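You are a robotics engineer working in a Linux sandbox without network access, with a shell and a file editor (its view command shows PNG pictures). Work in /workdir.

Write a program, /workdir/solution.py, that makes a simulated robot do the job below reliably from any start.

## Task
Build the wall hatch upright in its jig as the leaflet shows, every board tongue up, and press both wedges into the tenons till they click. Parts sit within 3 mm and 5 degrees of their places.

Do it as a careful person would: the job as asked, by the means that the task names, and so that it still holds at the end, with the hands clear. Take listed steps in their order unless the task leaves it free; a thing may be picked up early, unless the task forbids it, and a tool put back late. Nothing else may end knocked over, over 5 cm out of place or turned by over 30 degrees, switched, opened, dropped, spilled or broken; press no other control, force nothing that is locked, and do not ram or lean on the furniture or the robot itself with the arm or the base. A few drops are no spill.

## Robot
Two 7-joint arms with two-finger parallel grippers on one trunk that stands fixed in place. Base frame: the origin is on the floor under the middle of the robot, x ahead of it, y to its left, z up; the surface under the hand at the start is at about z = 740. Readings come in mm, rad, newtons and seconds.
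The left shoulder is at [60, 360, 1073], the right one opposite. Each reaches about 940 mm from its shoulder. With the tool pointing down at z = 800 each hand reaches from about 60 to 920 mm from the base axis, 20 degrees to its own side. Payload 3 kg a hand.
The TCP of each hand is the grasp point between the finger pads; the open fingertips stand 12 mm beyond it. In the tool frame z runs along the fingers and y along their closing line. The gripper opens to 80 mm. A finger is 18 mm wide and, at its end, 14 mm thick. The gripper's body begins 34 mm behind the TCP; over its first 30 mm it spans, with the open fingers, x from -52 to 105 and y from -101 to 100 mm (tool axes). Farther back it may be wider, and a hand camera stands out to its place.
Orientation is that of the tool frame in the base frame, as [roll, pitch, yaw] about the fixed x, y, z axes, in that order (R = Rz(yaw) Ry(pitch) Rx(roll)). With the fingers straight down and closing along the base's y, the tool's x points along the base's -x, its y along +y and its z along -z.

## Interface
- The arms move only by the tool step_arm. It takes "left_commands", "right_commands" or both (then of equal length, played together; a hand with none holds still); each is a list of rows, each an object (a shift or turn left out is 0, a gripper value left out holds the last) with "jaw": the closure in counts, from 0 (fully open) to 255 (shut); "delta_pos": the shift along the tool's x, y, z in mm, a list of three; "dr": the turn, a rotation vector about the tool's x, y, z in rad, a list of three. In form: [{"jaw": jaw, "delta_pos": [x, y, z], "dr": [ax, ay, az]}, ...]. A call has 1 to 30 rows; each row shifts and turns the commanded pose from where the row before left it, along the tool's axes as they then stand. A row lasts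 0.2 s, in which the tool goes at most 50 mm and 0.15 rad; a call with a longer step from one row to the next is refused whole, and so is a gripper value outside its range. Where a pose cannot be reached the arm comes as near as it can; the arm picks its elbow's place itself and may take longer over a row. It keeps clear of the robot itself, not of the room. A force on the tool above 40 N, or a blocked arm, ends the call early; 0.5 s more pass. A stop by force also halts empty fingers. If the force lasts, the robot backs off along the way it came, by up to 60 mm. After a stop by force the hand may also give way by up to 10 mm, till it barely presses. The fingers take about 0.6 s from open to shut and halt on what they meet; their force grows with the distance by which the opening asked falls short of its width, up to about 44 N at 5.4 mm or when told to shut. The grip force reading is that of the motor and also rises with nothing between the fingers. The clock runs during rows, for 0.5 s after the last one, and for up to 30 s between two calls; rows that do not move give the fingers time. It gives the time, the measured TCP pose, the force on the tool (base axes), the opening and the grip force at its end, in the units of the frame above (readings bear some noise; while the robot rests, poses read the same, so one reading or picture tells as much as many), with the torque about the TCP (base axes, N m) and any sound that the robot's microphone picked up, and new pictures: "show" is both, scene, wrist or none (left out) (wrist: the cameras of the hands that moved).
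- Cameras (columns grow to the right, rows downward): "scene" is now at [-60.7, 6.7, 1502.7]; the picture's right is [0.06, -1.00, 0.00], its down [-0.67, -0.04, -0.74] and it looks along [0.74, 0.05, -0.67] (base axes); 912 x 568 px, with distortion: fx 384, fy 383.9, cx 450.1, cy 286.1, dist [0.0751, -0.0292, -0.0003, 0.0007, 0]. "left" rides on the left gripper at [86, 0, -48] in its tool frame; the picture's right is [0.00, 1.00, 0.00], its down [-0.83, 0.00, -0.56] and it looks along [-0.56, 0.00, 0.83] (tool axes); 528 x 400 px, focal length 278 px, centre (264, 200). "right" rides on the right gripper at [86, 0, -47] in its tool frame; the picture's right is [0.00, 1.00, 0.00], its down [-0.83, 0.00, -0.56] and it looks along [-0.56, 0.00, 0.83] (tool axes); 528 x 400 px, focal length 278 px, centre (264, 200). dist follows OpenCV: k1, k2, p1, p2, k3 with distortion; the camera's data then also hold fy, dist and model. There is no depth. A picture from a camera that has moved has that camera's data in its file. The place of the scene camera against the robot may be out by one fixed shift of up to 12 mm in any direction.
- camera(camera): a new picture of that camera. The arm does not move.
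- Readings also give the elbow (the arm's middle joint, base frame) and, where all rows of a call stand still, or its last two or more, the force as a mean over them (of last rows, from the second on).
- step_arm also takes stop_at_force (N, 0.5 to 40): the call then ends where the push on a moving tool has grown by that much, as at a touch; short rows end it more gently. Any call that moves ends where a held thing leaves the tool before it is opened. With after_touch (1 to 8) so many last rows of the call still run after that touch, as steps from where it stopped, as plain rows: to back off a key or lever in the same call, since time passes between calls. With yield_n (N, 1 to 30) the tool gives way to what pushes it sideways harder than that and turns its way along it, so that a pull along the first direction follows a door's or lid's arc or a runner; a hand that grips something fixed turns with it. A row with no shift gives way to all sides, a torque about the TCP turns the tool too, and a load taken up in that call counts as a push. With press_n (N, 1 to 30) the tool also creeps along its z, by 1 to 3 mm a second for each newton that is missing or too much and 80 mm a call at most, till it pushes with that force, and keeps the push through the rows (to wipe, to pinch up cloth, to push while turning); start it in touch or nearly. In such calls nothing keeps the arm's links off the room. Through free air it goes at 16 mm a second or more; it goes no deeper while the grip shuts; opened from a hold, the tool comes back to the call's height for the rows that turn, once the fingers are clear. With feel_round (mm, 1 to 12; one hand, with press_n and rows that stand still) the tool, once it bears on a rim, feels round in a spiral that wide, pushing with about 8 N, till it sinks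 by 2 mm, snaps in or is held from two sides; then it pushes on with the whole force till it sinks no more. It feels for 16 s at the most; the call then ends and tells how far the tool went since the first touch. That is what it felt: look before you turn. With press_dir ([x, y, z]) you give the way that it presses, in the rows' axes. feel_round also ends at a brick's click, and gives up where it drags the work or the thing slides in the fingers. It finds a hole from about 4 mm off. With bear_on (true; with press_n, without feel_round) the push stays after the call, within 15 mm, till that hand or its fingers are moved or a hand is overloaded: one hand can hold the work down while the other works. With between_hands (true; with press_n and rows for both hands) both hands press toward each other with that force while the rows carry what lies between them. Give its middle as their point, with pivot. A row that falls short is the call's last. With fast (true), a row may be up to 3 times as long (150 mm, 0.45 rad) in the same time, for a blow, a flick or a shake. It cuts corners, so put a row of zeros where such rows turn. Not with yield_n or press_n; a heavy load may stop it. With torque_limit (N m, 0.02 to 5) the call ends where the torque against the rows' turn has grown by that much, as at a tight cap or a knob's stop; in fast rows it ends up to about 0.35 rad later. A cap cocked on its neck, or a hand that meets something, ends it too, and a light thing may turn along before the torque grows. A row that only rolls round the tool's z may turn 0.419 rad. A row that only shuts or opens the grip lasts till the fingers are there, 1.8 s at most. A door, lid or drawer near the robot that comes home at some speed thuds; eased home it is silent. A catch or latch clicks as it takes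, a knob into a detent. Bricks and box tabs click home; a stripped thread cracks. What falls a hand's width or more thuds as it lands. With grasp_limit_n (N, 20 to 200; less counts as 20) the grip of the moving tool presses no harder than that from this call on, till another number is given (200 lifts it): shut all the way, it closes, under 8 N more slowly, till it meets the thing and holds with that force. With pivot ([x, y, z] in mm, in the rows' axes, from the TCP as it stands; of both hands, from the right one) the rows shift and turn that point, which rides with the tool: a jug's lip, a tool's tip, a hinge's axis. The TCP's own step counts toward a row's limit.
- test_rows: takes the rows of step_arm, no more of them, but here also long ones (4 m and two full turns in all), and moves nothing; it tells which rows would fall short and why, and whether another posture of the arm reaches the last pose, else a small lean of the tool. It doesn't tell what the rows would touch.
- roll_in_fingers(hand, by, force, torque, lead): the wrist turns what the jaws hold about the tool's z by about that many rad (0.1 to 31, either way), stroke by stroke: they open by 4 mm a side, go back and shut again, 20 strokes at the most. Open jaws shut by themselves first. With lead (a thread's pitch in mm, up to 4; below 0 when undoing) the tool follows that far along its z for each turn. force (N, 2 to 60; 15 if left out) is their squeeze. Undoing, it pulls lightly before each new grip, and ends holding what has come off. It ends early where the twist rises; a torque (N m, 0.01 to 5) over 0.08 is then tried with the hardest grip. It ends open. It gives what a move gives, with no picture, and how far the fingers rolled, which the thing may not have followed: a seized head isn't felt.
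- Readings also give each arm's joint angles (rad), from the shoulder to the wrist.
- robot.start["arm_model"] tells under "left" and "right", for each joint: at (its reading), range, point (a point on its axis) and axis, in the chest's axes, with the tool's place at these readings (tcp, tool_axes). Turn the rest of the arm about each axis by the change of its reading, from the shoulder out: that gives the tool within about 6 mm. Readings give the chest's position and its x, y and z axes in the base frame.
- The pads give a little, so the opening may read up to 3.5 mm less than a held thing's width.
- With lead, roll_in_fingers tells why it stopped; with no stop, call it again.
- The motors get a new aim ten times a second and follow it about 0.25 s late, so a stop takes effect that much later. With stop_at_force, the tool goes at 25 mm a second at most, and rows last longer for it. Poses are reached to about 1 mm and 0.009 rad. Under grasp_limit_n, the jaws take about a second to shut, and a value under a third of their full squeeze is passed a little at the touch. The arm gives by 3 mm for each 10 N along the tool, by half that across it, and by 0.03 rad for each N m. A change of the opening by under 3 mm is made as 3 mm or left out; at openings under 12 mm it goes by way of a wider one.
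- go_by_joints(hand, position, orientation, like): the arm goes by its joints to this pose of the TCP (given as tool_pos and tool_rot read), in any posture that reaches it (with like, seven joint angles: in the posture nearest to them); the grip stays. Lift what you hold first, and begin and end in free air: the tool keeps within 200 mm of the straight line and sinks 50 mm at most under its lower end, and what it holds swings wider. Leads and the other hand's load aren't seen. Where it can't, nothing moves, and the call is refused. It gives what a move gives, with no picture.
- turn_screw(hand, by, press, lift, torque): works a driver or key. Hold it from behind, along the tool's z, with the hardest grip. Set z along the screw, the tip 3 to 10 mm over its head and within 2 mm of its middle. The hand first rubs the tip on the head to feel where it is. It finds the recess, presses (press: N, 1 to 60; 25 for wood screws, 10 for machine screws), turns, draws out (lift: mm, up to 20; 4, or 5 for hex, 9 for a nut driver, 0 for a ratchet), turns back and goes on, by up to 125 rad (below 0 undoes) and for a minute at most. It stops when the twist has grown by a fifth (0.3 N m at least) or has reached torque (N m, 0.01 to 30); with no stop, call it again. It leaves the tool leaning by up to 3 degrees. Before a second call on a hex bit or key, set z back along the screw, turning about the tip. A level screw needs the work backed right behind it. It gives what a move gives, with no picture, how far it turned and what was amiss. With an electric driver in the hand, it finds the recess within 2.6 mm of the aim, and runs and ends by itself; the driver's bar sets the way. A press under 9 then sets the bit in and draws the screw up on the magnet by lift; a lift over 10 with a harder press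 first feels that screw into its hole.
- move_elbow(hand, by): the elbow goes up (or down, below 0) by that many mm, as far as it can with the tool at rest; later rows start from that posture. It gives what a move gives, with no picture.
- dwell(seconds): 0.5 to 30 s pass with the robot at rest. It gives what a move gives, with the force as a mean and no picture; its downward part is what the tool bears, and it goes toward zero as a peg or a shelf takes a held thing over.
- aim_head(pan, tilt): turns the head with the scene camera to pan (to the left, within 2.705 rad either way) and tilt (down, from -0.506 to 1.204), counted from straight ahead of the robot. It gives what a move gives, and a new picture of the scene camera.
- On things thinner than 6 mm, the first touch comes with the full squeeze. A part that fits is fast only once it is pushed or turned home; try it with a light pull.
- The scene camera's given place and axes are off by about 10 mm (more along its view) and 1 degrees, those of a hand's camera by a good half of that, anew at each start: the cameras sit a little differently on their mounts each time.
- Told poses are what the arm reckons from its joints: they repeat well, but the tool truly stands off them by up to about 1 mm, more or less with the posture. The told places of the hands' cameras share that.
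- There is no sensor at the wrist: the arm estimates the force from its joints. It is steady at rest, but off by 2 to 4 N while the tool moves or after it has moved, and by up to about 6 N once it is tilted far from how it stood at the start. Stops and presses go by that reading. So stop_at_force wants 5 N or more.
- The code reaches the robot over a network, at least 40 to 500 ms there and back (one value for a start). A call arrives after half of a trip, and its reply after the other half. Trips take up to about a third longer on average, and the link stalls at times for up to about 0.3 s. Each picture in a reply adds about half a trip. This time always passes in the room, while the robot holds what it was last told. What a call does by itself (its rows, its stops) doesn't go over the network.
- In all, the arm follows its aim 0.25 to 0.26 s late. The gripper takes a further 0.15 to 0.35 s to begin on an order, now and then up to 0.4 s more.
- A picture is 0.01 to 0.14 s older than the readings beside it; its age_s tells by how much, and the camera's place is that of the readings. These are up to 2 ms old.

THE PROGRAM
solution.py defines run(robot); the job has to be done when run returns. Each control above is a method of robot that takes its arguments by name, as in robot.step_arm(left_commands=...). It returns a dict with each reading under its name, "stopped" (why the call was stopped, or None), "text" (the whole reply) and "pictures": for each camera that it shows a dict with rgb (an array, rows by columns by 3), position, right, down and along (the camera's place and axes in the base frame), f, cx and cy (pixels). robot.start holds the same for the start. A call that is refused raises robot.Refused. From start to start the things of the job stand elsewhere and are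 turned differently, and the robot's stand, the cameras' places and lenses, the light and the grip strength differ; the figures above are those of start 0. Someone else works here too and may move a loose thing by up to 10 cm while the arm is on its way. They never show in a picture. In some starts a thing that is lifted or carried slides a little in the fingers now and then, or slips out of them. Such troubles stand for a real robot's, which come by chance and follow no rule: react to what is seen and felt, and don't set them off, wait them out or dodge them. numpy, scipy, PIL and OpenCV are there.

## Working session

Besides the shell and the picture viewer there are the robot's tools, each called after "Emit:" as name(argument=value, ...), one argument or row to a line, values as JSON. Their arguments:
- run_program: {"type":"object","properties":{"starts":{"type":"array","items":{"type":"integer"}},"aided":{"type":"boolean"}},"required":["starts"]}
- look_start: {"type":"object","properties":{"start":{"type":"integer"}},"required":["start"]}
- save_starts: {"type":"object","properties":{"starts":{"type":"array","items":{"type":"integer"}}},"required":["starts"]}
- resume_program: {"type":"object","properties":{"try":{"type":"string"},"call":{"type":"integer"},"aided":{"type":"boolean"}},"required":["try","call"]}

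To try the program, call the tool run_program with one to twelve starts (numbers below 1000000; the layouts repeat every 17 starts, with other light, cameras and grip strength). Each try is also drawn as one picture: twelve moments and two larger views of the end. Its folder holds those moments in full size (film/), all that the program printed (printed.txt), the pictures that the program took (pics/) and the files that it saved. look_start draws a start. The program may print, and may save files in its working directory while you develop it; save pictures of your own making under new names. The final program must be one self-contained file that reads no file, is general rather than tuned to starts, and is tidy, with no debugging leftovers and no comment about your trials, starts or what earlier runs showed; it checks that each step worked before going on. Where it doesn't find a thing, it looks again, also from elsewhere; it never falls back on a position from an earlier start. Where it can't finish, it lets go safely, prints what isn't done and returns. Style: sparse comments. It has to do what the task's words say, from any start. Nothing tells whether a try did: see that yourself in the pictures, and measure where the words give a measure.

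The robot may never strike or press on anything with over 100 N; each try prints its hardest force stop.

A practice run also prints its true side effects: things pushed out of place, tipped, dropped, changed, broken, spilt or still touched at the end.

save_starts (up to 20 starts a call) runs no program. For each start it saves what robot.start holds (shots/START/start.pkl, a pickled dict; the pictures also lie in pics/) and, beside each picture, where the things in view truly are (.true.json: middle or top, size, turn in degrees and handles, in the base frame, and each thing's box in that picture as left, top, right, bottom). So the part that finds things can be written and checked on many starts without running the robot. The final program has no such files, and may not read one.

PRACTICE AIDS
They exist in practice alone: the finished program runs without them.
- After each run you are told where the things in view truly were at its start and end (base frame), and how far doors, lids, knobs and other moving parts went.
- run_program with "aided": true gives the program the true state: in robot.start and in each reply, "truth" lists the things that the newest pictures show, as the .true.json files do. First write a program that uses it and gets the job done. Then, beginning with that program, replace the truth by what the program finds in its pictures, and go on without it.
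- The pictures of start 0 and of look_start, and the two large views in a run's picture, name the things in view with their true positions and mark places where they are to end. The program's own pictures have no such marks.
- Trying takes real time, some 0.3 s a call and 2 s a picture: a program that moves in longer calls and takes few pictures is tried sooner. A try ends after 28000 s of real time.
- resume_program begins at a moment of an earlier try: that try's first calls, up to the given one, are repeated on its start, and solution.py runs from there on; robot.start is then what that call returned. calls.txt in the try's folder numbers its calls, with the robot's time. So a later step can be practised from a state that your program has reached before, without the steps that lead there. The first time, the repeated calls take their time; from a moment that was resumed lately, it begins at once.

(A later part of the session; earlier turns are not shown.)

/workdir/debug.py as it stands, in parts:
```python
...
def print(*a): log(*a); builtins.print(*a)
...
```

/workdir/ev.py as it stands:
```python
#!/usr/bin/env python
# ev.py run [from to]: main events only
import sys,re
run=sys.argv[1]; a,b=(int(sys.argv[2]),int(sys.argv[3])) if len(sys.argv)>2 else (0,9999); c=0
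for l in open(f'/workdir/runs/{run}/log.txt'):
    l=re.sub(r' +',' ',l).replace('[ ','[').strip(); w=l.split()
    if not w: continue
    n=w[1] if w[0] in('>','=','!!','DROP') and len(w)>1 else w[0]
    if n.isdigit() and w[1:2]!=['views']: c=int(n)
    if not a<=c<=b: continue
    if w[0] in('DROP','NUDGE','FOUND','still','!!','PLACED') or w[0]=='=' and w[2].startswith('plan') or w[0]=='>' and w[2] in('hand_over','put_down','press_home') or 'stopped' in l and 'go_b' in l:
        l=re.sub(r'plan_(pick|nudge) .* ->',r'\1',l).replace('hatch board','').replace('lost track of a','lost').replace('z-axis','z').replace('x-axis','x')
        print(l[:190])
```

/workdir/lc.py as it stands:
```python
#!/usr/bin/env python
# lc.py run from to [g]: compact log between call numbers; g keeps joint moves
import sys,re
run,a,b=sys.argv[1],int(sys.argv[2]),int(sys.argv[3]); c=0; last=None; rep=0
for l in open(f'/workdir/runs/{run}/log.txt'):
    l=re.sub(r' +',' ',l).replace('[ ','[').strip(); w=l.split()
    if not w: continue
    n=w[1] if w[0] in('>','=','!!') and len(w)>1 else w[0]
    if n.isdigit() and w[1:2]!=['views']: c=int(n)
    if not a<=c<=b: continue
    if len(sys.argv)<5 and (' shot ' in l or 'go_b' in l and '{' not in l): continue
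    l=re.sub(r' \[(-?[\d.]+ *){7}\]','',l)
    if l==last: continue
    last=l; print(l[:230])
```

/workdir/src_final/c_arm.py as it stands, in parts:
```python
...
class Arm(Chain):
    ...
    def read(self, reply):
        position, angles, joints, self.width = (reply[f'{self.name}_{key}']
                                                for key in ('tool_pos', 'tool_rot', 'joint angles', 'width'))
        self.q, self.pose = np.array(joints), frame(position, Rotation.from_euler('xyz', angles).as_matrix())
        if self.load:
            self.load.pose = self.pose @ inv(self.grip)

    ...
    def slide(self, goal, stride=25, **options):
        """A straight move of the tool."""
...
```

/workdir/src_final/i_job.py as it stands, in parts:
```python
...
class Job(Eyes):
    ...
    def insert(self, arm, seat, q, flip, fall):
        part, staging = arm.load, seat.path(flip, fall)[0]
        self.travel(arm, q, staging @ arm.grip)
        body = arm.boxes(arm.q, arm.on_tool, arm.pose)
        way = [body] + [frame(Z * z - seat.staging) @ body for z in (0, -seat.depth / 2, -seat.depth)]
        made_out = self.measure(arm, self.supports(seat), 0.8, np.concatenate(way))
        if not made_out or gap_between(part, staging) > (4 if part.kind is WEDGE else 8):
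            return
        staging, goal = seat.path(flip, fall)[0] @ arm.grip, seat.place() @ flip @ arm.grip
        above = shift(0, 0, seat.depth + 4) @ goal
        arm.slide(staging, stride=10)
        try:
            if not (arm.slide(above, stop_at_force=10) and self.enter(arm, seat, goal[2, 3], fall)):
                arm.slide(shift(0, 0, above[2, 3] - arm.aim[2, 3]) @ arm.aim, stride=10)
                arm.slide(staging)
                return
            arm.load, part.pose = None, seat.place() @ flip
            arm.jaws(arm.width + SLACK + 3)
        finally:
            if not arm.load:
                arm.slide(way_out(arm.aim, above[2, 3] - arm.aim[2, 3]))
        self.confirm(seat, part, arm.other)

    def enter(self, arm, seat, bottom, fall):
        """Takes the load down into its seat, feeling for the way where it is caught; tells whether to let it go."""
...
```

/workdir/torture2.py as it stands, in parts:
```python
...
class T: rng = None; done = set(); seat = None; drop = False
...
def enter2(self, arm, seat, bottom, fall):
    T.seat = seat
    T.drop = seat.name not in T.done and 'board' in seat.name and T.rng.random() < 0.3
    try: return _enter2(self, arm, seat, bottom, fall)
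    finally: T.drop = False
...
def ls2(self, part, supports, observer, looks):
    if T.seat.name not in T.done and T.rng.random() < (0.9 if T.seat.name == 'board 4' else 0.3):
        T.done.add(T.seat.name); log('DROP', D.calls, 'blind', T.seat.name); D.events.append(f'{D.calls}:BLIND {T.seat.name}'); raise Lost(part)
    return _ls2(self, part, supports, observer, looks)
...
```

```bash
cd /workdir && python - <<'E'
from ed import sub
import inspect; print(inspect.getsource(sub))
p='src/i_job.py'; s=open(p).read()
old="""        arm.slide(staging, stride=10)
        try:
            if not (arm.slide(above, stop_at_force=10) and self.enter(arm, seat, goal[2, 3], fall)):
"""
new="""        arm.slide(staging, stride=10)
        width = arm.width
        try:
            entered = arm.slide(above, stop_at_force=10) and self.enter(arm, seat, goal[2, 3], fall)
            slid_in_to_its_tongue = arm.width < width / 2
            if not entered and not slid_in_to_its_tongue:
"""
assert s.count(old)==1
open(p,'w').write(s.replace(old,new))
t=open('torture2.py').read()
t=t.replace("T.drop = seat.name not in T.done and 'board' in seat.name and T.rng.random() < 0.3","T.drop = seat.name not in T.done and (seat.name == 'board 6' or T.rng.random() < 0.15)")
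t=t.replace("if T.seat.name not in T.done and T.rng.random() < (0.9 if T.seat.name == 'board 4' else 0.3):","if T.seat and T.seat.name not in T.done and T.rng.random() < 0.1:")
open('torture3.py','w').write(t)
E
./build.sh torture3.py; diff torture2.py torture3.py; ./lc.py 033_start110 484 505 | cut -c1-170; ./ev.py 033_start113
```

```text
def sub(p, *pairs):
    p = 'src/' + p; s = open(p).read()
    for a, b in pairs:
        assert s.count(a) == 1, (p, a, s.count(a))
        s = s.replace(a, b)
    open(p, 'w').write(s)

7c7
<     T.drop = seat.name not in T.done and 'board' in seat.name and T.rng.random() < 0.3
---
>     T.drop = seat.name not in T.done and (seat.name == 'board 6' or T.rng.random() < 0.15)
13c13
<     if T.seat.name not in T.done and T.rng.random() < (0.9 if T.seat.name == 'board 4' else 0.3):
---
>     if T.seat and T.seat.name not in T.done and T.rng.random() < 0.1:
484 898.7 r step [746.1, -26.6, 1034.4] w 11.6 [0.6, -0.6, -2.5]
485 901.1 r step [785.2, -26.9, 1033.2] w 11.6 [0.6, 0.0, -3.1]
486 902.5 r step [785.4, -26.7, 1017.3] w 11.6 [-0.1, -0.8, -1.7]
= 486 lower right 1017.3 9 -> -0.0
> 486 measure right [[stile[785.6 111.7 894.8] stile[784.9 -112.2 894.8]]] {'stay': True}
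2 views pale board[785.4 -0.1 1009.9] E(637 0.65 nan 1.00)
in hand change pale board[785.4 -0.1 1009.9] 0.3s
truth pale hatch board [786.0, -1.0, 1012.0] -90.0 0
DROP 488 pale board[785.4 -0.1 1009.9]
489 906.9 r step [786.0, -27.1, 1016.5] w 2.6 [-0.6, -1.4, 0.5] {'stopped in row 2 (right hand)': "the force on the tool changed by as much as was asked; the commanded po
= 489 lower right 989.3 16 -> 27.2
= 489 enter right board 6 992.3 0 -> False
490 908.0 r step [785.1, -26.2, 1032.4] w 2.5 [0.4, -1.4, -2.7]
491 909.2 r step [752.7, -28.7, 1033.8] w 2.5 [24.6, 2.0, -4.2]
> 491 measure right [] {}
2 views pale board[751.9 -2.6 1024.7] E(149 0.27 0.24 0.78)
2 views pale board[752.2 36. 1000.9] E(4 0.31 nan 0.71)
2 views pale board[751.6 -106. 1029. ] E(13 0.21 0.21 0.48)
2 views pale board[752.4 -22.7 1019.6] E(-59 0.21 0.34 0.51)
2 views pale board[752.4 -22.4 1020.5] E(-55 0.19 0.31 0.41)
4 views pale board[751.8 1. 1021.5] E(-58 0.28 0.30 0.73)
4 views pale board[755.3 -3.6 1003.5] E(721 0.46 0.44 0.95)
in hand change pale board[755.3 -3.6 1003.5] 5.8s
truth pale hatch board [756.0, -3.0, 1006.0] -91.0 12
> 499 insert right board 6 . [0. 0. 0.] 0
500 923.3 r go_b [746.2, -26.0, 1052.5] w 0.0 [1.3, -2.5, -1.0] {'stopped (right hand)': 'the held thing left the tool; the commanded pose is now the measured one'}
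!! 500 insert Lost lost track of a pale board
> 500 search [board 6]
> 500 look_round 330
= 58 pick [tongued rail[748.9 197.4 756.1] left 71 0 ..5]
!! 66 grasp Lost lost tongued rail
FOUND tongued rail[747.9 191.8 756.4] span [1. 0.03 0. ] up [0. 0. 1.] ('tongued rail', [747.0, 191.0, 760.0], 1.0, 0)
= 77 pick [tongued rail[747.9 191.8 756.4] left 71 0 ..5]
!! 102 insert Lost lost tongued rail
FOUND tongued rail[785.3 0.2 768.9] span [0. 1. -0.] up [0. -0. 1.] ('tongued rail', [785.0, 0.0, 772.0], -90.0, 0)
!! 119 confirm AttributeError 'NoneType' object has no attribute 'name'
```

Emit:
run_program(
  starts=[110,113,5004,111,117,118],
  aided=true,
)

```text
start 110: the program ran to its end; ended at 1183 s after 664 calls; force stops 0; side effects: none; picture: runs/039_start110/film.png
truly, at the start (base frame, mm): tongued rail middle [787.0, 197.0, 760.0], turned 1.0 degrees; grooved rail middle [809.0, 436.0, 757.0], turned 7.0 degrees; grooved stile middle [791.0, 263.0, 753.0], turned -84.0 degrees; grooved stile middle [778.0, 352.0, 753.0], turned -85.0 degrees; pale hatch board middle [645.0, -305.0, 769.0], turned -90.0 degrees; pale hatch board middle [695.0, -305.0, 769.0], turned -90.0 degrees; pale hatch board middle [795.0, -305.0, 769.0], turned -90.0 degrees; pale hatch board middle [845.0, -305.0, 769.0], turned -90.0 degrees; slotted hatch board middle [745.0, -305.0, 769.0], turned -90.0 degrees; pale hatch board middle [895.0, -305.0, 769.0], turned -90.0 degrees; tenon wedge middle [660.0, 25.0, 765.0], turned -90.0 degrees; tenon wedge middle [660.0, -25.0, 765.0], turned -90.0 degrees
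truly, at the end (base frame, mm): tongued rail middle [785.0, -1.0, 772.0], turned -90.0 degrees; grooved rail middle [785.0, -1.0, 1020.0], turned -90.0 degrees; grooved stile middle [785.0, -113.0, 896.0], turned 90.0 degrees; grooved stile middle [785.0, 111.0, 896.0], turned -89.0 degrees; pale hatch board middle [785.0, -1.0, 843.0], turned 90.0 degrees; pale hatch board middle [785.0, 0.0, 807.0], turned 90.0 degrees; pale hatch board middle [785.0, -1.0, 879.0], turned 90.0 degrees; pale hatch board middle [785.0, 0.0, 915.0], turned -90.0 degrees; slotted hatch board middle [785.0, -1.0, 951.0], turned 90.0 degrees; pale hatch board middle [785.0, -1.0, 987.0], turned -90.0 degrees; tenon wedge middle [785.0, 115.0, 1036.0], turned -90.0 degrees; tenon wedge middle [785.0, -117.0, 1036.0], turned -90.0 degrees
The hatch is built and both wedges have clicked.
calls 656 clock 1182.9 cpu 271 115:BLIND left stile; 115:confirm:lost stile; 394:DROP board 5; 394:lower:lost slotted board; 457:DROP board 6; 508:BLIND top rail; 508:confirm:lost grooved rail; 638:DROP left wedge

start 113: the program ran to its end; ended at 5454 s after 2995 calls; force stops 3, the hardest at 40 N; side effects: none; picture: runs/039_start113/film.png
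truly, at the start (base frame, mm): tongued rail middle [748.0, 196.0, 760.0], turned -1.0 degrees; grooved rail middle [740.0, 424.0, 757.0], turned -4.0 degrees; grooved stile middle [760.0, 269.0, 753.0], turned -94.0 degrees; grooved stile middle [740.0, 342.0, 753.0], turned -87.0 degrees; pale hatch board middle [645.0, -305.0, 769.0], turned -90.0 degrees; pale hatch board middle [695.0, -305.0, 769.0], turned -90.0 degrees; pale hatch board middle [795.0, -305.0, 769.0], turned -90.0 degrees; pale hatch board middle [845.0, -305.0, 769.0], turned -90.0 degrees; slotted hatch board middle [745.0, -305.0, 769.0], turned -90.0 degrees; pale hatch board middle [895.0, -305.0, 769.0], turned -90.0 degrees; tenon wedge middle [660.0, 25.0, 765.0], turned -90.0 degrees; tenon wedge middle [660.0, -25.0, 765.0], turned -90.0 degrees
truly, at the end (base frame, mm): tongued rail middle [785.0, -1.0, 772.0], turned -90.0 degrees; grooved rail middle [1125.0, -230.0, 761.0], turned 60.0 degrees; grooved stile middle [959.0, -268.0, 771.0], turned 62.0 degrees; grooved stile middle [1072.0, -69.0, 754.0], turned -121.0 degrees; pale hatch board middle [915.0, -109.0, 765.0], turned 66.0 degrees; pale hatch board middle [859.0, -94.0, 754.0], turned 72.0 degrees; pale hatch board middle [945.0, -130.0, 764.0], turned 66.0 degrees; pale hatch board middle [977.0, -148.0, 763.0], turned -114.0 degrees; slotted hatch board middle [1016.0, -167.0, 763.0], turned 65.0 degrees; pale hatch board middle [1079.0, -204.0, 761.0], turned -108.0 degrees; tenon wedge middle [963.0, 640.0, 743.0], turned 13.0 degrees; tenon wedge middle [784.0, -120.0, 771.0], turned 89.0 degrees
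Stopped, gave up on the left wedge: lost track of a wedge. Not done: left wedge, right wedge.
calls 2984 clock 5454.0 cpu 1164 81:DROP bottom rail; 162:DROP right stile; 416:BLIND board 5; 416:confirm:lost slotted board; 477:DROP board 6; 518:DROP top rail; 534:not made out grooved rail; 592:feel wedge; 597:BLIND right wedge; 597:confirm:lost wedge; 863:hand_over:no way to pass the wedge to the othe; 962:hand_over:no way to pass the wedge to the othe; 963:hand_over:no way to pass the wedge to the othe; 1069:confirm:lost wedge; 1180:feel wedge; 1202:feel wedge; 1224:feel wedge; 1246:feel wedge; 1337:insert:lost wedge; 2152:confirm:lost wedge; 2532:confirm:lost wedge; 2609:drag; 2711:not made out wedge; 2724:hand_over:no way to pass the wedge to the oth

start 5004: the program ran to its end; ended at 1431 s after 782 calls; force stops 0; side effects: none; picture: runs/039_start5004/film.png
truly, at the start (base frame, mm): tongued rail middle [787.0, 224.0, 760.0], turned -1.0 degrees; grooved rail middle [788.0, 427.0, 757.0], turned 8.0 degrees; grooved stile middle [778.0, 281.0, 753.0], turned -92.0 degrees; grooved stile middle [791.0, 354.0, 753.0], turned -87.0 degrees; pale hatch board middle [645.0, -305.0, 769.0], turned -90.0 degrees; pale hatch board middle [695.0, -305.0, 769.0], turned -90.0 degrees; pale hatch board middle [795.0, -305.0, 769.0], turned -90.0 degrees; pale hatch board middle [845.0, -305.0, 769.0], turned -90.0 degrees; slotted hatch board middle [745.0, -305.0, 769.0], turned -90.0 degrees; pale hatch board middle [895.0, -305.0, 769.0], turned -90.0 degrees; tenon wedge middle [660.0, 25.0, 765.0], turned -90.0 degrees; tenon wedge middle [660.0, -25.0, 765.0], turned -90.0 degrees
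truly, at the end (base frame, mm): tongued rail middle [785.0, 0.0, 772.0], turned -90.0 degrees; grooved rail middle [785.0, 0.0, 1020.0], turned -90.0 degrees; grooved stile middle [785.0, 112.0, 896.0], turned -89.0 degrees; grooved stile middle [785.0, -112.0, 896.0], turned 90.0 degrees; pale hatch board middle [785.0, 0.0, 843.0], turned 90.0 degrees; pale hatch board middle [785.0, 0.0, 807.0], turned 90.0 degrees; pale hatch board middle [785.0, 0.0, 879.0], turned 90.0 degrees; pale hatch board middle [785.0, 0.0, 915.0], turned -90.0 degrees; slotted hatch board middle [785.0, 0.0, 951.0], turned 90.0 degrees; pale hatch board middle [785.0, 0.0, 987.0], turned -90.0 degrees; tenon wedge middle [785.0, 116.0, 1036.0], turned -89.0 degrees; tenon wedge middle [785.0, -116.0, 1036.0], turned -90.0 degrees
The hatch is built and both wedges have clicked.
calls 777 clock 1431.0 cpu 323 61:check_pick:lost tongued rail; 211:DROP board 1; 211:lower:lost pale board; 362:BLIND board 4; 362:confirm:lost pale board; 471:DROP board 6; 488:grasp:lost grooved rail; 550:BLIND top rail; 550:confirm:lost grooved rail; 644:feel wedge; 649:BLIND left wedge; 649:confirm:lost wedge

start 111: the program ran to its end; ended at 1372 s after 707 calls; force stops 0; side effects: none; picture: runs/039_start111/film.png
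truly, at the start (base frame, mm): tongued rail middle [788.0, 226.0, 760.0], turned -1.0 degrees; grooved rail middle [778.0, 432.0, 757.0], turned 11.0 degrees; grooved stile middle [787.0, 281.0, 753.0], turned -92.0 degrees; grooved stile middle [757.0, 337.0, 753.0], turned -89.0 degrees; pale hatch board middle [645.0, -305.0, 769.0], turned -90.0 degrees; pale hatch board middle [695.0, -305.0, 769.0], turned -90.0 degrees; pale hatch board middle [795.0, -305.0, 769.0], turned -90.0 degrees; pale hatch board middle [845.0, -305.0, 769.0], turned -90.0 degrees; slotted hatch board middle [745.0, -305.0, 769.0], turned -90.0 degrees; pale hatch board middle [895.0, -305.0, 769.0], turned -90.0 degrees; tenon wedge middle [660.0, 25.0, 765.0], turned -90.0 degrees; tenon wedge middle [660.0, -25.0, 765.0], turned -90.0 degrees
truly, at the end (base frame, mm): tongued rail middle [785.0, -1.0, 772.0], turned -90.0 degrees; grooved rail middle [785.0, -1.0, 1020.0], turned -90.0 degrees; grooved stile middle [785.0, 112.0, 896.0], turned -90.0 degrees; grooved stile middle [785.0, -113.0, 896.0], turned 90.0 degrees; pale hatch board middle [785.0, -1.0, 843.0], turned 90.0 degrees; pale hatch board middle [785.0, 0.0, 807.0], turned 90.0 degrees; pale hatch board middle [785.0, -1.0, 879.0], turned 90.0 degrees; pale hatch board middle [785.0, -1.0, 915.0], turned -90.0 degrees; slotted hatch board middle [785.0, -1.0, 951.0], turned 90.0 degrees; pale hatch board middle [785.0, -2.0, 987.0], turned -90.0 degrees; tenon wedge middle [785.0, 116.0, 1036.0], turned -90.0 degrees; tenon wedge middle [785.0, -117.0, 1036.0], turned -90.0 degrees
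The hatch is built and both wedges have clicked.
calls 702 clock 1371.6 cpu 298 191:BLIND board 1; 191:confirm:lost pale board; 322:DROP board 3; 322:lower:lost pale board; 394:BLIND board 4; 394:confirm:lost pale board; 491:DROP board 6; 623:BLIND left wedge; 623:confirm:lost wedge

start 117: the program ran to its end; ended at 2211 s after 1146 calls; force stops 0; side effects: none; picture: runs/039_start117/film.png
truly, at the start (base frame, mm): tongued rail middle [742.0, 217.0, 760.0], turned 3.0 degrees; grooved rail middle [751.0, 427.0, 757.0], turned 15.0 degrees; grooved stile middle [764.0, 282.0, 753.0], turned -90.0 degrees; grooved stile middle [764.0, 346.0, 753.0], turned -90.0 degrees; pale hatch board middle [645.0, -305.0, 769.0], turned -90.0 degrees; pale hatch board middle [695.0, -305.0, 769.0], turned -90.0 degrees; pale hatch board middle [795.0, -305.0, 769.0], turned -90.0 degrees; pale hatch board middle [845.0, -305.0, 769.0], turned -90.0 degrees; slotted hatch board middle [745.0, -305.0, 769.0], turned -90.0 degrees; pale hatch board middle [895.0, -305.0, 769.0], turned -90.0 degrees; tenon wedge middle [660.0, 25.0, 765.0], turned -90.0 degrees; tenon wedge middle [660.0, -25.0, 765.0], turned -90.0 degrees
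truly, at the end (base frame, mm): tongued rail middle [785.0, 0.0, 772.0], turned -90.0 degrees; grooved rail middle [785.0, 0.0, 1020.0], turned -90.0 degrees; grooved stile middle [785.0, -111.0, 897.0], turned 90.0 degrees; grooved stile middle [785.0, 112.0, 897.0], turned -90.0 degrees; pale hatch board middle [785.0, 0.0, 843.0], turned -90.0 degrees; pale hatch board middle [785.0, 0.0, 807.0], turned 90.0 degrees; pale hatch board middle [785.0, 1.0, 879.0], turned 90.0 degrees; pale hatch board middle [785.0, 1.0, 915.0], turned -90.0 degrees; slotted hatch board middle [785.0, 1.0, 951.0], turned 90.0 degrees; pale hatch board middle [785.0, 0.0, 987.0], turned -90.0 degrees; tenon wedge middle [785.0, 116.0, 1036.0], turned -90.0 degrees; tenon wedge middle [785.0, -115.0, 1036.0], turned -90.0 degrees
The hatch is built and both wedges have clicked.
calls 1139 clock 2211.1 cpu 392 69:insert:lost tongued rail; 92:locate_seated:lost tongued rail; 118:locate_seated:lost tongued rail; 140:locate_seated:lost tongued rail; 200:locate_seated:lost tongued rail; 269:confirm:lost tongued rail; 296:locate_seated:lost tongued rail; 321:locate_seated:lost tongued rail; 355:locate_seated:lost tongued rail; 392:locate_seated:lost tongued rail; 417:locate_seated:lost tongued rail; 485:confirm:lost tongued rail; 631:DROP right stile; 704:DROP board 1; 704:lower:lost pale board; 749:grasp:lost pale board; 917:BLIND board 5; 917:confirm:lost slotted board; 979:DROP board 6; 979:lower:lost pale board; 1120:feel wedge

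start 118: the program ran to its end; ended at 1497 s after 787 calls; force stops 0; side effects: none; picture: runs/039_start118/film.png
truly, at the start (base frame, mm): tongued rail middle [814.0, 227.0, 760.0], turned 0.0 degrees; grooved rail middle [773.0, 451.0, 757.0], turned 9.0 degrees; grooved stile middle [805.0, 285.0, 753.0], turned -88.0 degrees; grooved stile middle [797.0, 353.0, 753.0], turned -91.0 degrees; pale hatch board middle [645.0, -305.0, 769.0], turned -90.0 degrees; pale hatch board middle [695.0, -305.0, 769.0], turned -90.0 degrees; pale hatch board middle [795.0, -305.0, 769.0], turned -90.0 degrees; pale hatch board middle [845.0, -305.0, 769.0], turned -90.0 degrees; slotted hatch board middle [745.0, -305.0, 769.0], turned -90.0 degrees; pale hatch board middle [895.0, -305.0, 769.0], turned -90.0 degrees; tenon wedge middle [660.0, 25.0, 765.0], turned -90.0 degrees; tenon wedge middle [660.0, -25.0, 765.0], turned -90.0 degrees
truly, at the end (base frame, mm): tongued rail middle [785.0, 0.0, 772.0], turned -90.0 degrees; grooved rail middle [785.0, 0.0, 1020.0], turned 90.0 degrees; grooved stile middle [785.0, -112.0, 897.0], turned 90.0 degrees; grooved stile middle [785.0, 112.0, 897.0], turned -90.0 degrees; pale hatch board middle [785.0, 0.0, 807.0], turned 90.0 degrees; pale hatch board middle [785.0, 0.0, 843.0], turned 90.0 degrees; pale hatch board middle [785.0, 1.0, 879.0], turned -90.0 degrees; pale hatch board middle [785.0, 0.0, 915.0], turned -90.0 degrees; slotted hatch board middle [785.0, 0.0, 951.0], turned 90.0 degrees; pale hatch board middle [785.0, 0.0, 987.0], turned -90.0 degrees; tenon wedge middle [785.0, 116.0, 1036.0], turned -90.0 degrees; tenon wedge middle [785.0, -116.0, 1036.0], turned -89.0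 degrees
The hatch is built and both wedges have clicked.
calls 782 clock 1497.3 cpu 343 124:check_pick:lost stile; 146:grasp:lost stile; 261:DROP board 2; 261:lower:lost pale board; 305:insert:lost pale board; 419:insert:lost slotted board; 437:drag; 560:DROP board 6; 560:lower:lost pale board; 613:insert:lost grooved rail; 624:drag
```

```bash
cd /workdir && ./ev.py 039_start113 505 1400 | cut -c1-250
```

```text
DROP 518 grooved rail[785.7 -1.2 1041.8]
!! 534 not made out
PLACED top rail [-0.5 0.3 -0.4 -0.3 -0.5 0.3] cpu 232
= 568 pick [wedge[660.3 -25. 764. ] right 3 0 ..5]
DROP 597 blind right wedge
!! 597 confirm Lost lost wedge
still missing ['wedge'] [('tenon wedge', [785.0, -117.0, 1037.0], -91.0, 0)]
still missing ['wedge'] [('tenon wedge', [785.0, -117.0, 1037.0], -91.0, 0)]
still missing ['wedge'] [('tenon wedge', [785.0, -117.0, 1037.0], -91.0, 0)]
still missing ['wedge'] [('tenon wedge', [785.0, -117.0, 1037.0], -91.0, 0)]
= 680 pick [wedge[661.3 24.5 764.7] right 3 0 ..5]
> 735 put_down right
FOUND wedge[722.9 -528.7 742.6] span [0.03 0.99 0.11] up [-0. 0.99 0.11] ('tenon wedge', [723.0, -528.0, 743.0], -92.0, 85)
still missing ['wedge'] [('tenon wedge', [785.0, -117.0, 1036.0], -90.0, 0)]
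still missing ['wedge'] [('tenon wedge', [785.0, -117.0, 1036.0], -90.0, 0)]
still missing ['wedge'] [('tenon wedge', [785.0, -117.0, 1036.0], -90.0, 0)]
still missing ['wedge'] [('tenon wedge', [785.0, -117.0, 1036.0], -90.0, 0)]
= 803 pick [wedge[723.7 -528.5 742.2] right 26 0 ..5]
> 863 hand_over right [left wedge right wedge]
!! 863 hand_over Trouble no way to pass the wedge to the other hand
> 863 put_down right
FOUND wedge[814.4 -450.3 742.3] span [-0.66 0.74 0.1 ] up [0.15 -0.98 0.1 ] ('tenon wedge', [814.0, -450.0, 743.0], -48.0, 85)
still missing ['wedge'] [('tenon wedge', [785.0, -117.0, 1036.0], -90.0, 0), ('wedge pack', [1155.0, -580.0, 760.0], -99.0, 0)]
still missing ['wedge'] [('tenon wedge', [785.0, -117.0, 1036.0], -90.0, 0), ('wedge pack', [1155.0, -580.0, 760.0], -99.0, 0)]
still missing ['wedge'] [('tenon wedge', [785.0, -117.0, 1036.0], -90.0, 0), ('wedge pack', [1155.0, -580.0, 760.0], -99.0, 0)]
still missing ['wedge'] [('tenon wedge', [785.0, -117.0, 1036.0], -90.0, 0), ('wedge pack', [1155.0, -580.0, 760.0], -99.0, 0)]
= 923 pick [wedge[814.7 -449.8 741.9] right 92 0 ..5]
> 962 hand_over right [left wedge right wedge]
!! 962 hand_over Trouble no way to pass the wedge to the other hand
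> 963 hand_over right [left wedge right wedge]
!! 963 hand_over Trouble no way to pass the wedge to the other hand
> 963 put_down right
FOUND wedge[672.5 -444.3 742. ] span [0.19 -0.98 0.09] up [-0. 1. 0.09] ('tenon wedge', [673.0, -444.0, 743.0], 101.0, 85)
still missing ['wedge'] [('tenon wedge', [785.0, -117.0, 1036.0], -90.0, 0)]
still missing ['wedge'] [('tenon wedge', [785.0, -117.0, 1036.0], -90.0, 0)]
still missing ['wedge'] [('tenon wedge', [785.0, -117.0, 1036.0], -90.0, 0)]
FOUND wedge[786.2 -115.9 1034.8] span [-0. 0. 1.] up [0. -0. 1.] ('tenon wedge', [785.0, -117.0, 1036.0], -90.0, 0)
> 1037 press_home wedge[785.6 -116.4 1035.5] [0. 0. 0.] -0.3
> 1047 press_home wedge[786.3 -116. 1035.8] [0. 0. 0.] -0.1
> 1057 press_home wedge[786.4 -115.8 1035.9] [0. 0. 0.] 0.1
!! 1069 confirm Lost lost wedge
still missing ['wedge'] [('tenon wedge', [785.0, -117.0, 1036.0], -90.0, 0)]
still missing ['wedge'] [('tenon wedge', [785.0, -117.0, 1036.0], -90.0, 0)]
still missing ['wedge'] [('tenon wedge', [785.0, -117.0, 1036.0], -90.0, 0)]
still missing ['wedge'] [('tenon wedge', [785.0, -117.0, 1036.0], -90.0, 0)]
= 1154 pick [wedge[674.3 -444.3 741.3] right 46 0 ..5]
> 1250 put_down right
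FOUND wedge[705.6 -431.2 742.6] span [-0.99 -0.04 0.1 ] up [-0. 0.99 0.1 ] ('tenon wedge', [706.0, -431.0, 743.0], 2.0, 85)
still missing ['wedge'] [('tenon wedge', [785.0, -116.0, 1036.0], -90.0, 0), ('wedge pack', [1155.0, -580.0, 760.0], -99.0, 0)]
still missing ['wedge'] [('tenon wedge', [785.0, -116.0, 1036.0], -90.0, 0), ('wedge pack', [1155.0, -580.0, 760.0], -99.0, 0)]
still missing ['wedge'] [('tenon wedge', [785.0, -116.0, 1036.0], -90.0, 0), ('wedge pack', [1155.0, -580.0, 760.0], -99.0, 0)]
still missing ['wedge'] [('tenon wedge', [785.0, -116.0, 1036.0], -90.0, 0), ('wedge pack', [1155.0, -580.0, 760.0], -99.0, 0)]
= 1315 pick [wedge[706.4 -430.9 741.7] right 23 0 ..5]
!! 1337 insert Lost lost wedge
still missing ['wedge'] [('tenon wedge', [963.0, 640.0, 743.0], 13.0, 85), ('tenon wedge', [785.0, -116.0, 1036.0], -90.0, 0)]
still missing ['wedge'] [('tenon wedge', [963.0, 640.0, 743.0], 13.0, 85), ('tenon wedge', [785.0, -116.0, 1036.0], -90.0, 0)]
still missing ['wedge'] [('tenon wedge', [963.0, 640.0, 743.0], 13.0, 85), ('tenon wedge', [785.0, -116.0, 1036.0], -90.0, 0)]
```

```bash
cd /workdir && ./ev.py 039_start117 0 560 | cut -c1-250; ./lc.py 039_start117 60 122 | cut -c1-200
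```

```text
= 58 pick [tongued rail[742.2 217. 757.2] left 6 0 ..5]
69 149.8 l go_b [784.8, 25.4, 820.0] w 0.0 [-0.8, 1.3, -0.9] [0.34 1.13 0.12 0.95 0.08 0.99 -1.23] {'stopped (left hand)': 'the held thing left the tool; the commanded pose is now the measur
!! 69 insert Lost lost tongued rail
FOUND tongued rail[785.1 -2.5 778.3] span [-0. 1. 0.07] up [0. 0.07 1. ] ('tongued rail', [785.0, 11.0, 782.0], -90.0, 4)
!! 92 locate_seated Lost lost tongued rail
FOUND tongued rail[785.2 -0. 777.3] span [0.01 1. 0.02] up [0.01 0.02 1. ] ('tongued rail', [785.0, 11.0, 782.0], -90.0, 4)
!! 118 locate_seated Lost lost tongued rail
FOUND tongued rail[785.6 -0.8 776.7] span [0.02 1. 0.03] up [-0. 0.03 1. ] ('tongued rail', [785.0, 11.0, 782.0], -90.0, 4)
!! 140 locate_seated Lost lost tongued rail
FOUND tongued rail[785.5 0.3 776.4] span [0. 1. 0.02] up [0. 0.02 1. ] ('tongued rail', [785.0, 11.0, 782.0], -90.0, 4)
> 170 press_home tongued rail[785.1 1.4 778.3] [0. 116. 0.] 16.2
> 184 press_home tongued rail[785.7 1.9 778. ] [0. 116. 0.] 16.6
!! 200 locate_seated Lost lost tongued rail
FOUND tongued rail[785. -1.9 777.9] span [-0. 1. 0.06] up [-0. 0.06 1. ] ('tongued rail', [785.0, 11.0, 782.0], -90.0, 4)
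> 228 press_home tongued rail[785. -2.3 777.8] [0. 116. 0.] 16.1
> 240 press_home tongued rail[784.6 -3.1 779. ] [0. 116. 0.] 18.7
> 258 press_home tongued rail[785.5 -3. 778.1] [0. 116. 0.] 16.9
!! 269 confirm Lost lost tongued rail
FOUND tongued rail[785.2 -0.1 777.3] span [0.01 1. 0.05] up [0.01 0.05 1. ] ('tongued rail', [785.0, 10.0, 782.0], -90.0, 4)
!! 296 locate_seated Lost lost tongued rail
FOUND tongued rail[785.2 -1.8 778.3] span [0. 1. 0.07] up [-0. 0.07 1. ] ('tongued rail', [785.0, 10.0, 782.0], -90.0, 4)
!! 321 locate_seated Lost lost tongued rail
FOUND tongued rail[785. 0.1 775. ] span [-0.01 1. -0.01] up [0.01 -0.01 1. ] ('tongued rail', [785.0, 10.0, 782.0], -90.0, 4)
!! 355 locate_seated Lost lost tongued rail
FOUND tongued rail[785.6 -2.6 777.3] span [0. 1. 0.04] up [0. 0.04 1. ] ('tongued rail', [785.0, 10.0, 782.0], -90.0, 4)
> 373 press_home tongued rail[786. -2.9 777.6] [0. 116. 0.] 16.9
!! 392 locate_seated Lost lost tongued rail
FOUND tongued rail[785.4 -2.1 777.6] span [-0. 1. 0.07] up [-0. 0.07 1. ] ('tongued rail', [785.0, 10.0, 782.0], -90.0, 4)
!! 417 locate_seated Lost lost tongued rail
FOUND tongued rail[785.1 10.7 779.1] span [0. -1. -0.07] up [0. -0.07 1. ] ('tongued rail', [785.0, 10.0, 782.0], -90.0, 4)
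> 448 press_home tongued rail[785.4 10.3 779.3] [0. -116. 0.] 18.2
> 458 press_home tongued rail[785. 10.2 779. ] [0. -116. 0.] 18.2
> 469 press_home tongued rail[784.9 9.6 779.7] [0. -116. 0.] 19.0
!! 485 confirm Lost lost tongued rail
FOUND tongued rail[785. -1.8 776.1] span [0. 1. 0.03] up [0.01 0.03 1. ] ('tongued rail', [785.0, 8.0, 782.0], -90.0, 4)
= 505 pick [tongued rail[785. -1.8 776.1] left 7 0 ..5]
PLACED bottom rail [0.4 0.4 -0.5 -0. -0.2 -0. ] cpu 224
= 557 pick [stile[761.3 347.3 752.3] left 59 0 ..5]
61 136.7 l step [716.9, 215.4, 818.9] w 34.9 [-0.6, 0.1, -0.8]
> 61 check_pick left tongued rail[742.2 217. 757.2]
1 views tongued rail[742.5 216.8 756.7] E(411 0.56 0.71 1.00)
63 138.1 l step [717.6, 215.7, 818.0] w 34.9 [-2.3, 1.5, -0.4]
64 141.3 l step [717.5, 215.5, 763.1] w 34.9 [-2.0, 0.0, 1.3]
65 142.6 l step [717.3, 215.6, 762.9] w 25.9 [-1.3, 1.3, 0.6]
66 144.5 l step [717.3, 215.7, 817.1] w 25.9 [-0.7, 0.9, -2.1]
> 66 measure left [] {}
1 views tongued rail[742.5 217.1 810.6] E(151 0.62 0.67 0.96)
in hand change tongued rail[742.5 217.1 810.6] 0.1s
truth tongued rail [742.0, 217.0, 814.0] 3.0 0
> 67 insert left bottom rail . [0. 0. 0.] 0
69 149.8 l go_b [784.8, 25.4, 820.0] w 0.0 [-0.8, 1.3, -0.9] {'stopped (left hand)': 'the held thing left the tool; the commanded pose is now the measured one'}
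!! 69 insert Lost lost track of a tongued rail
> 69 search [bottom rail]
> 69 look_round 330
71 153.6 l step [726.7, -44.5, 989.4] w 80.0 [-1.8, 0.4, -1.1]
6 views pale board[644.1 -305.1 765.6] E(198 0.60 0.54 0.98)
6 views pale board[694.1 -305.8 765.9] E(263 0.56 0.51 1.00)
6 views slotted board[744.4 -305.1 766. ] E(294 0.60 0.54 0.97)
6 views pale board[795. -305.2 766.7] E(444 0.53 0.43 0.98)
6 views pale board[845. -305. 766.2] E(452 0.59 0.44 0.96)
6 views pale board[894.5 -304.9 766.8] E(338 0.56 0.36 0.99)
6 views wedge[659.9 24.9 765.2] E(103 0.68 0.70 0.99)
6 views wedge[660.1 -24.9 765.2] E(85 0.64 0.68 0.96)
6 views stile[762. 281.9 753.8] E(679 0.72 0.59 1.00)
6 views stile[761.7 346.5 753.4] E(314 0.61 0.50 0.97)
6 views grooved rail[750.4 427.3 756.8] E(70 0.49 nan 0.95)
6 views tongued rail[785.1 -2.5 778.3] E(1516 0.59 0.27 1.00)
FOUND tongued rail[785.1 -2.5 778.3] span up ('tongued rail', [785.0, 11.0, 782.0], -90.0, 4)
> 87 confirm bottom rail tongued rail[785.1 -2.5 778.3] right
> 87 locate_seated tongued rail[785.1 -2.5 778.3] [jig[784.9 -0.3 746.6]] right 1
1 views tongued rail[785.6 -2.5 777.8] E(367 0.55 0.17 1.00)
3 views tongued rail[785.9 -2.4 777.6] E(1025 0.56 0.17 1.00)
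!! 92 locate_seated Lost lost track of a tongued rail
> 92 search [bottom rail]
> 92 look_round 330
6 views pale board[644.7 -305.5 765.6] E(237 0.57 0.53 0.98)
6 views pale board[695. -305.3 766.5] E(430 0.64 0.52 0.98)
6 views slotted board[744.3 -305.7 765.9] E(208 0.62 0.63 1.00)
6 views pale board[794.6 -305.7 765.9] E(350 0.68 0.44 0.94)
6 views pale board[845.1 -305.7 765.7] E(578 0.67 0.52 0.93)
6 views pale board[895. -305.5 765.9] E(537 0.60 0.48 0.99)
6 views wedge[659.8 25. 765.1] E(104 0.68 0.66 0.94)
6 views wedge[659.9 -25. 765.1] E(99 0.68 0.68 0.96)
6 views stile[761.5 280.5 754.5] E(558 0.70 0.57 1.00)
6 views stile[761.9 346.8 752.8] E(175 0.72 0.43 1.00)
6 views grooved rail[750.2 427.2 756.2] E(57 0.58 nan 1.00)
6 views tongued rail[785.2 -0. 777.3] E(1117 0.52 0.24 1.00)
FOUND tongued rail[785.2 -0. 777.3] span up ('tongued rail', [785.0, 11.0, 782.0], -90.0, 4)
> 112 confirm bottom rail tongued rail[785.2 -0. 777.3] right
> 112 locate_seated tongued rail[785.2 -0. 777.3] [jig[784.9 -0.3 746.6]] right 1
1 views tongued rail[785.8 -0.3 777. ] E(140 0.55 0.13 1.00)
3 views tongued rail[785.8 -0.2 777. ] E(415 0.55 0.16 1.00)
!! 118 locate_seated Lost lost track of a tongued rail
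> 118 search [bottom rail]
> 118 look_round 330
```

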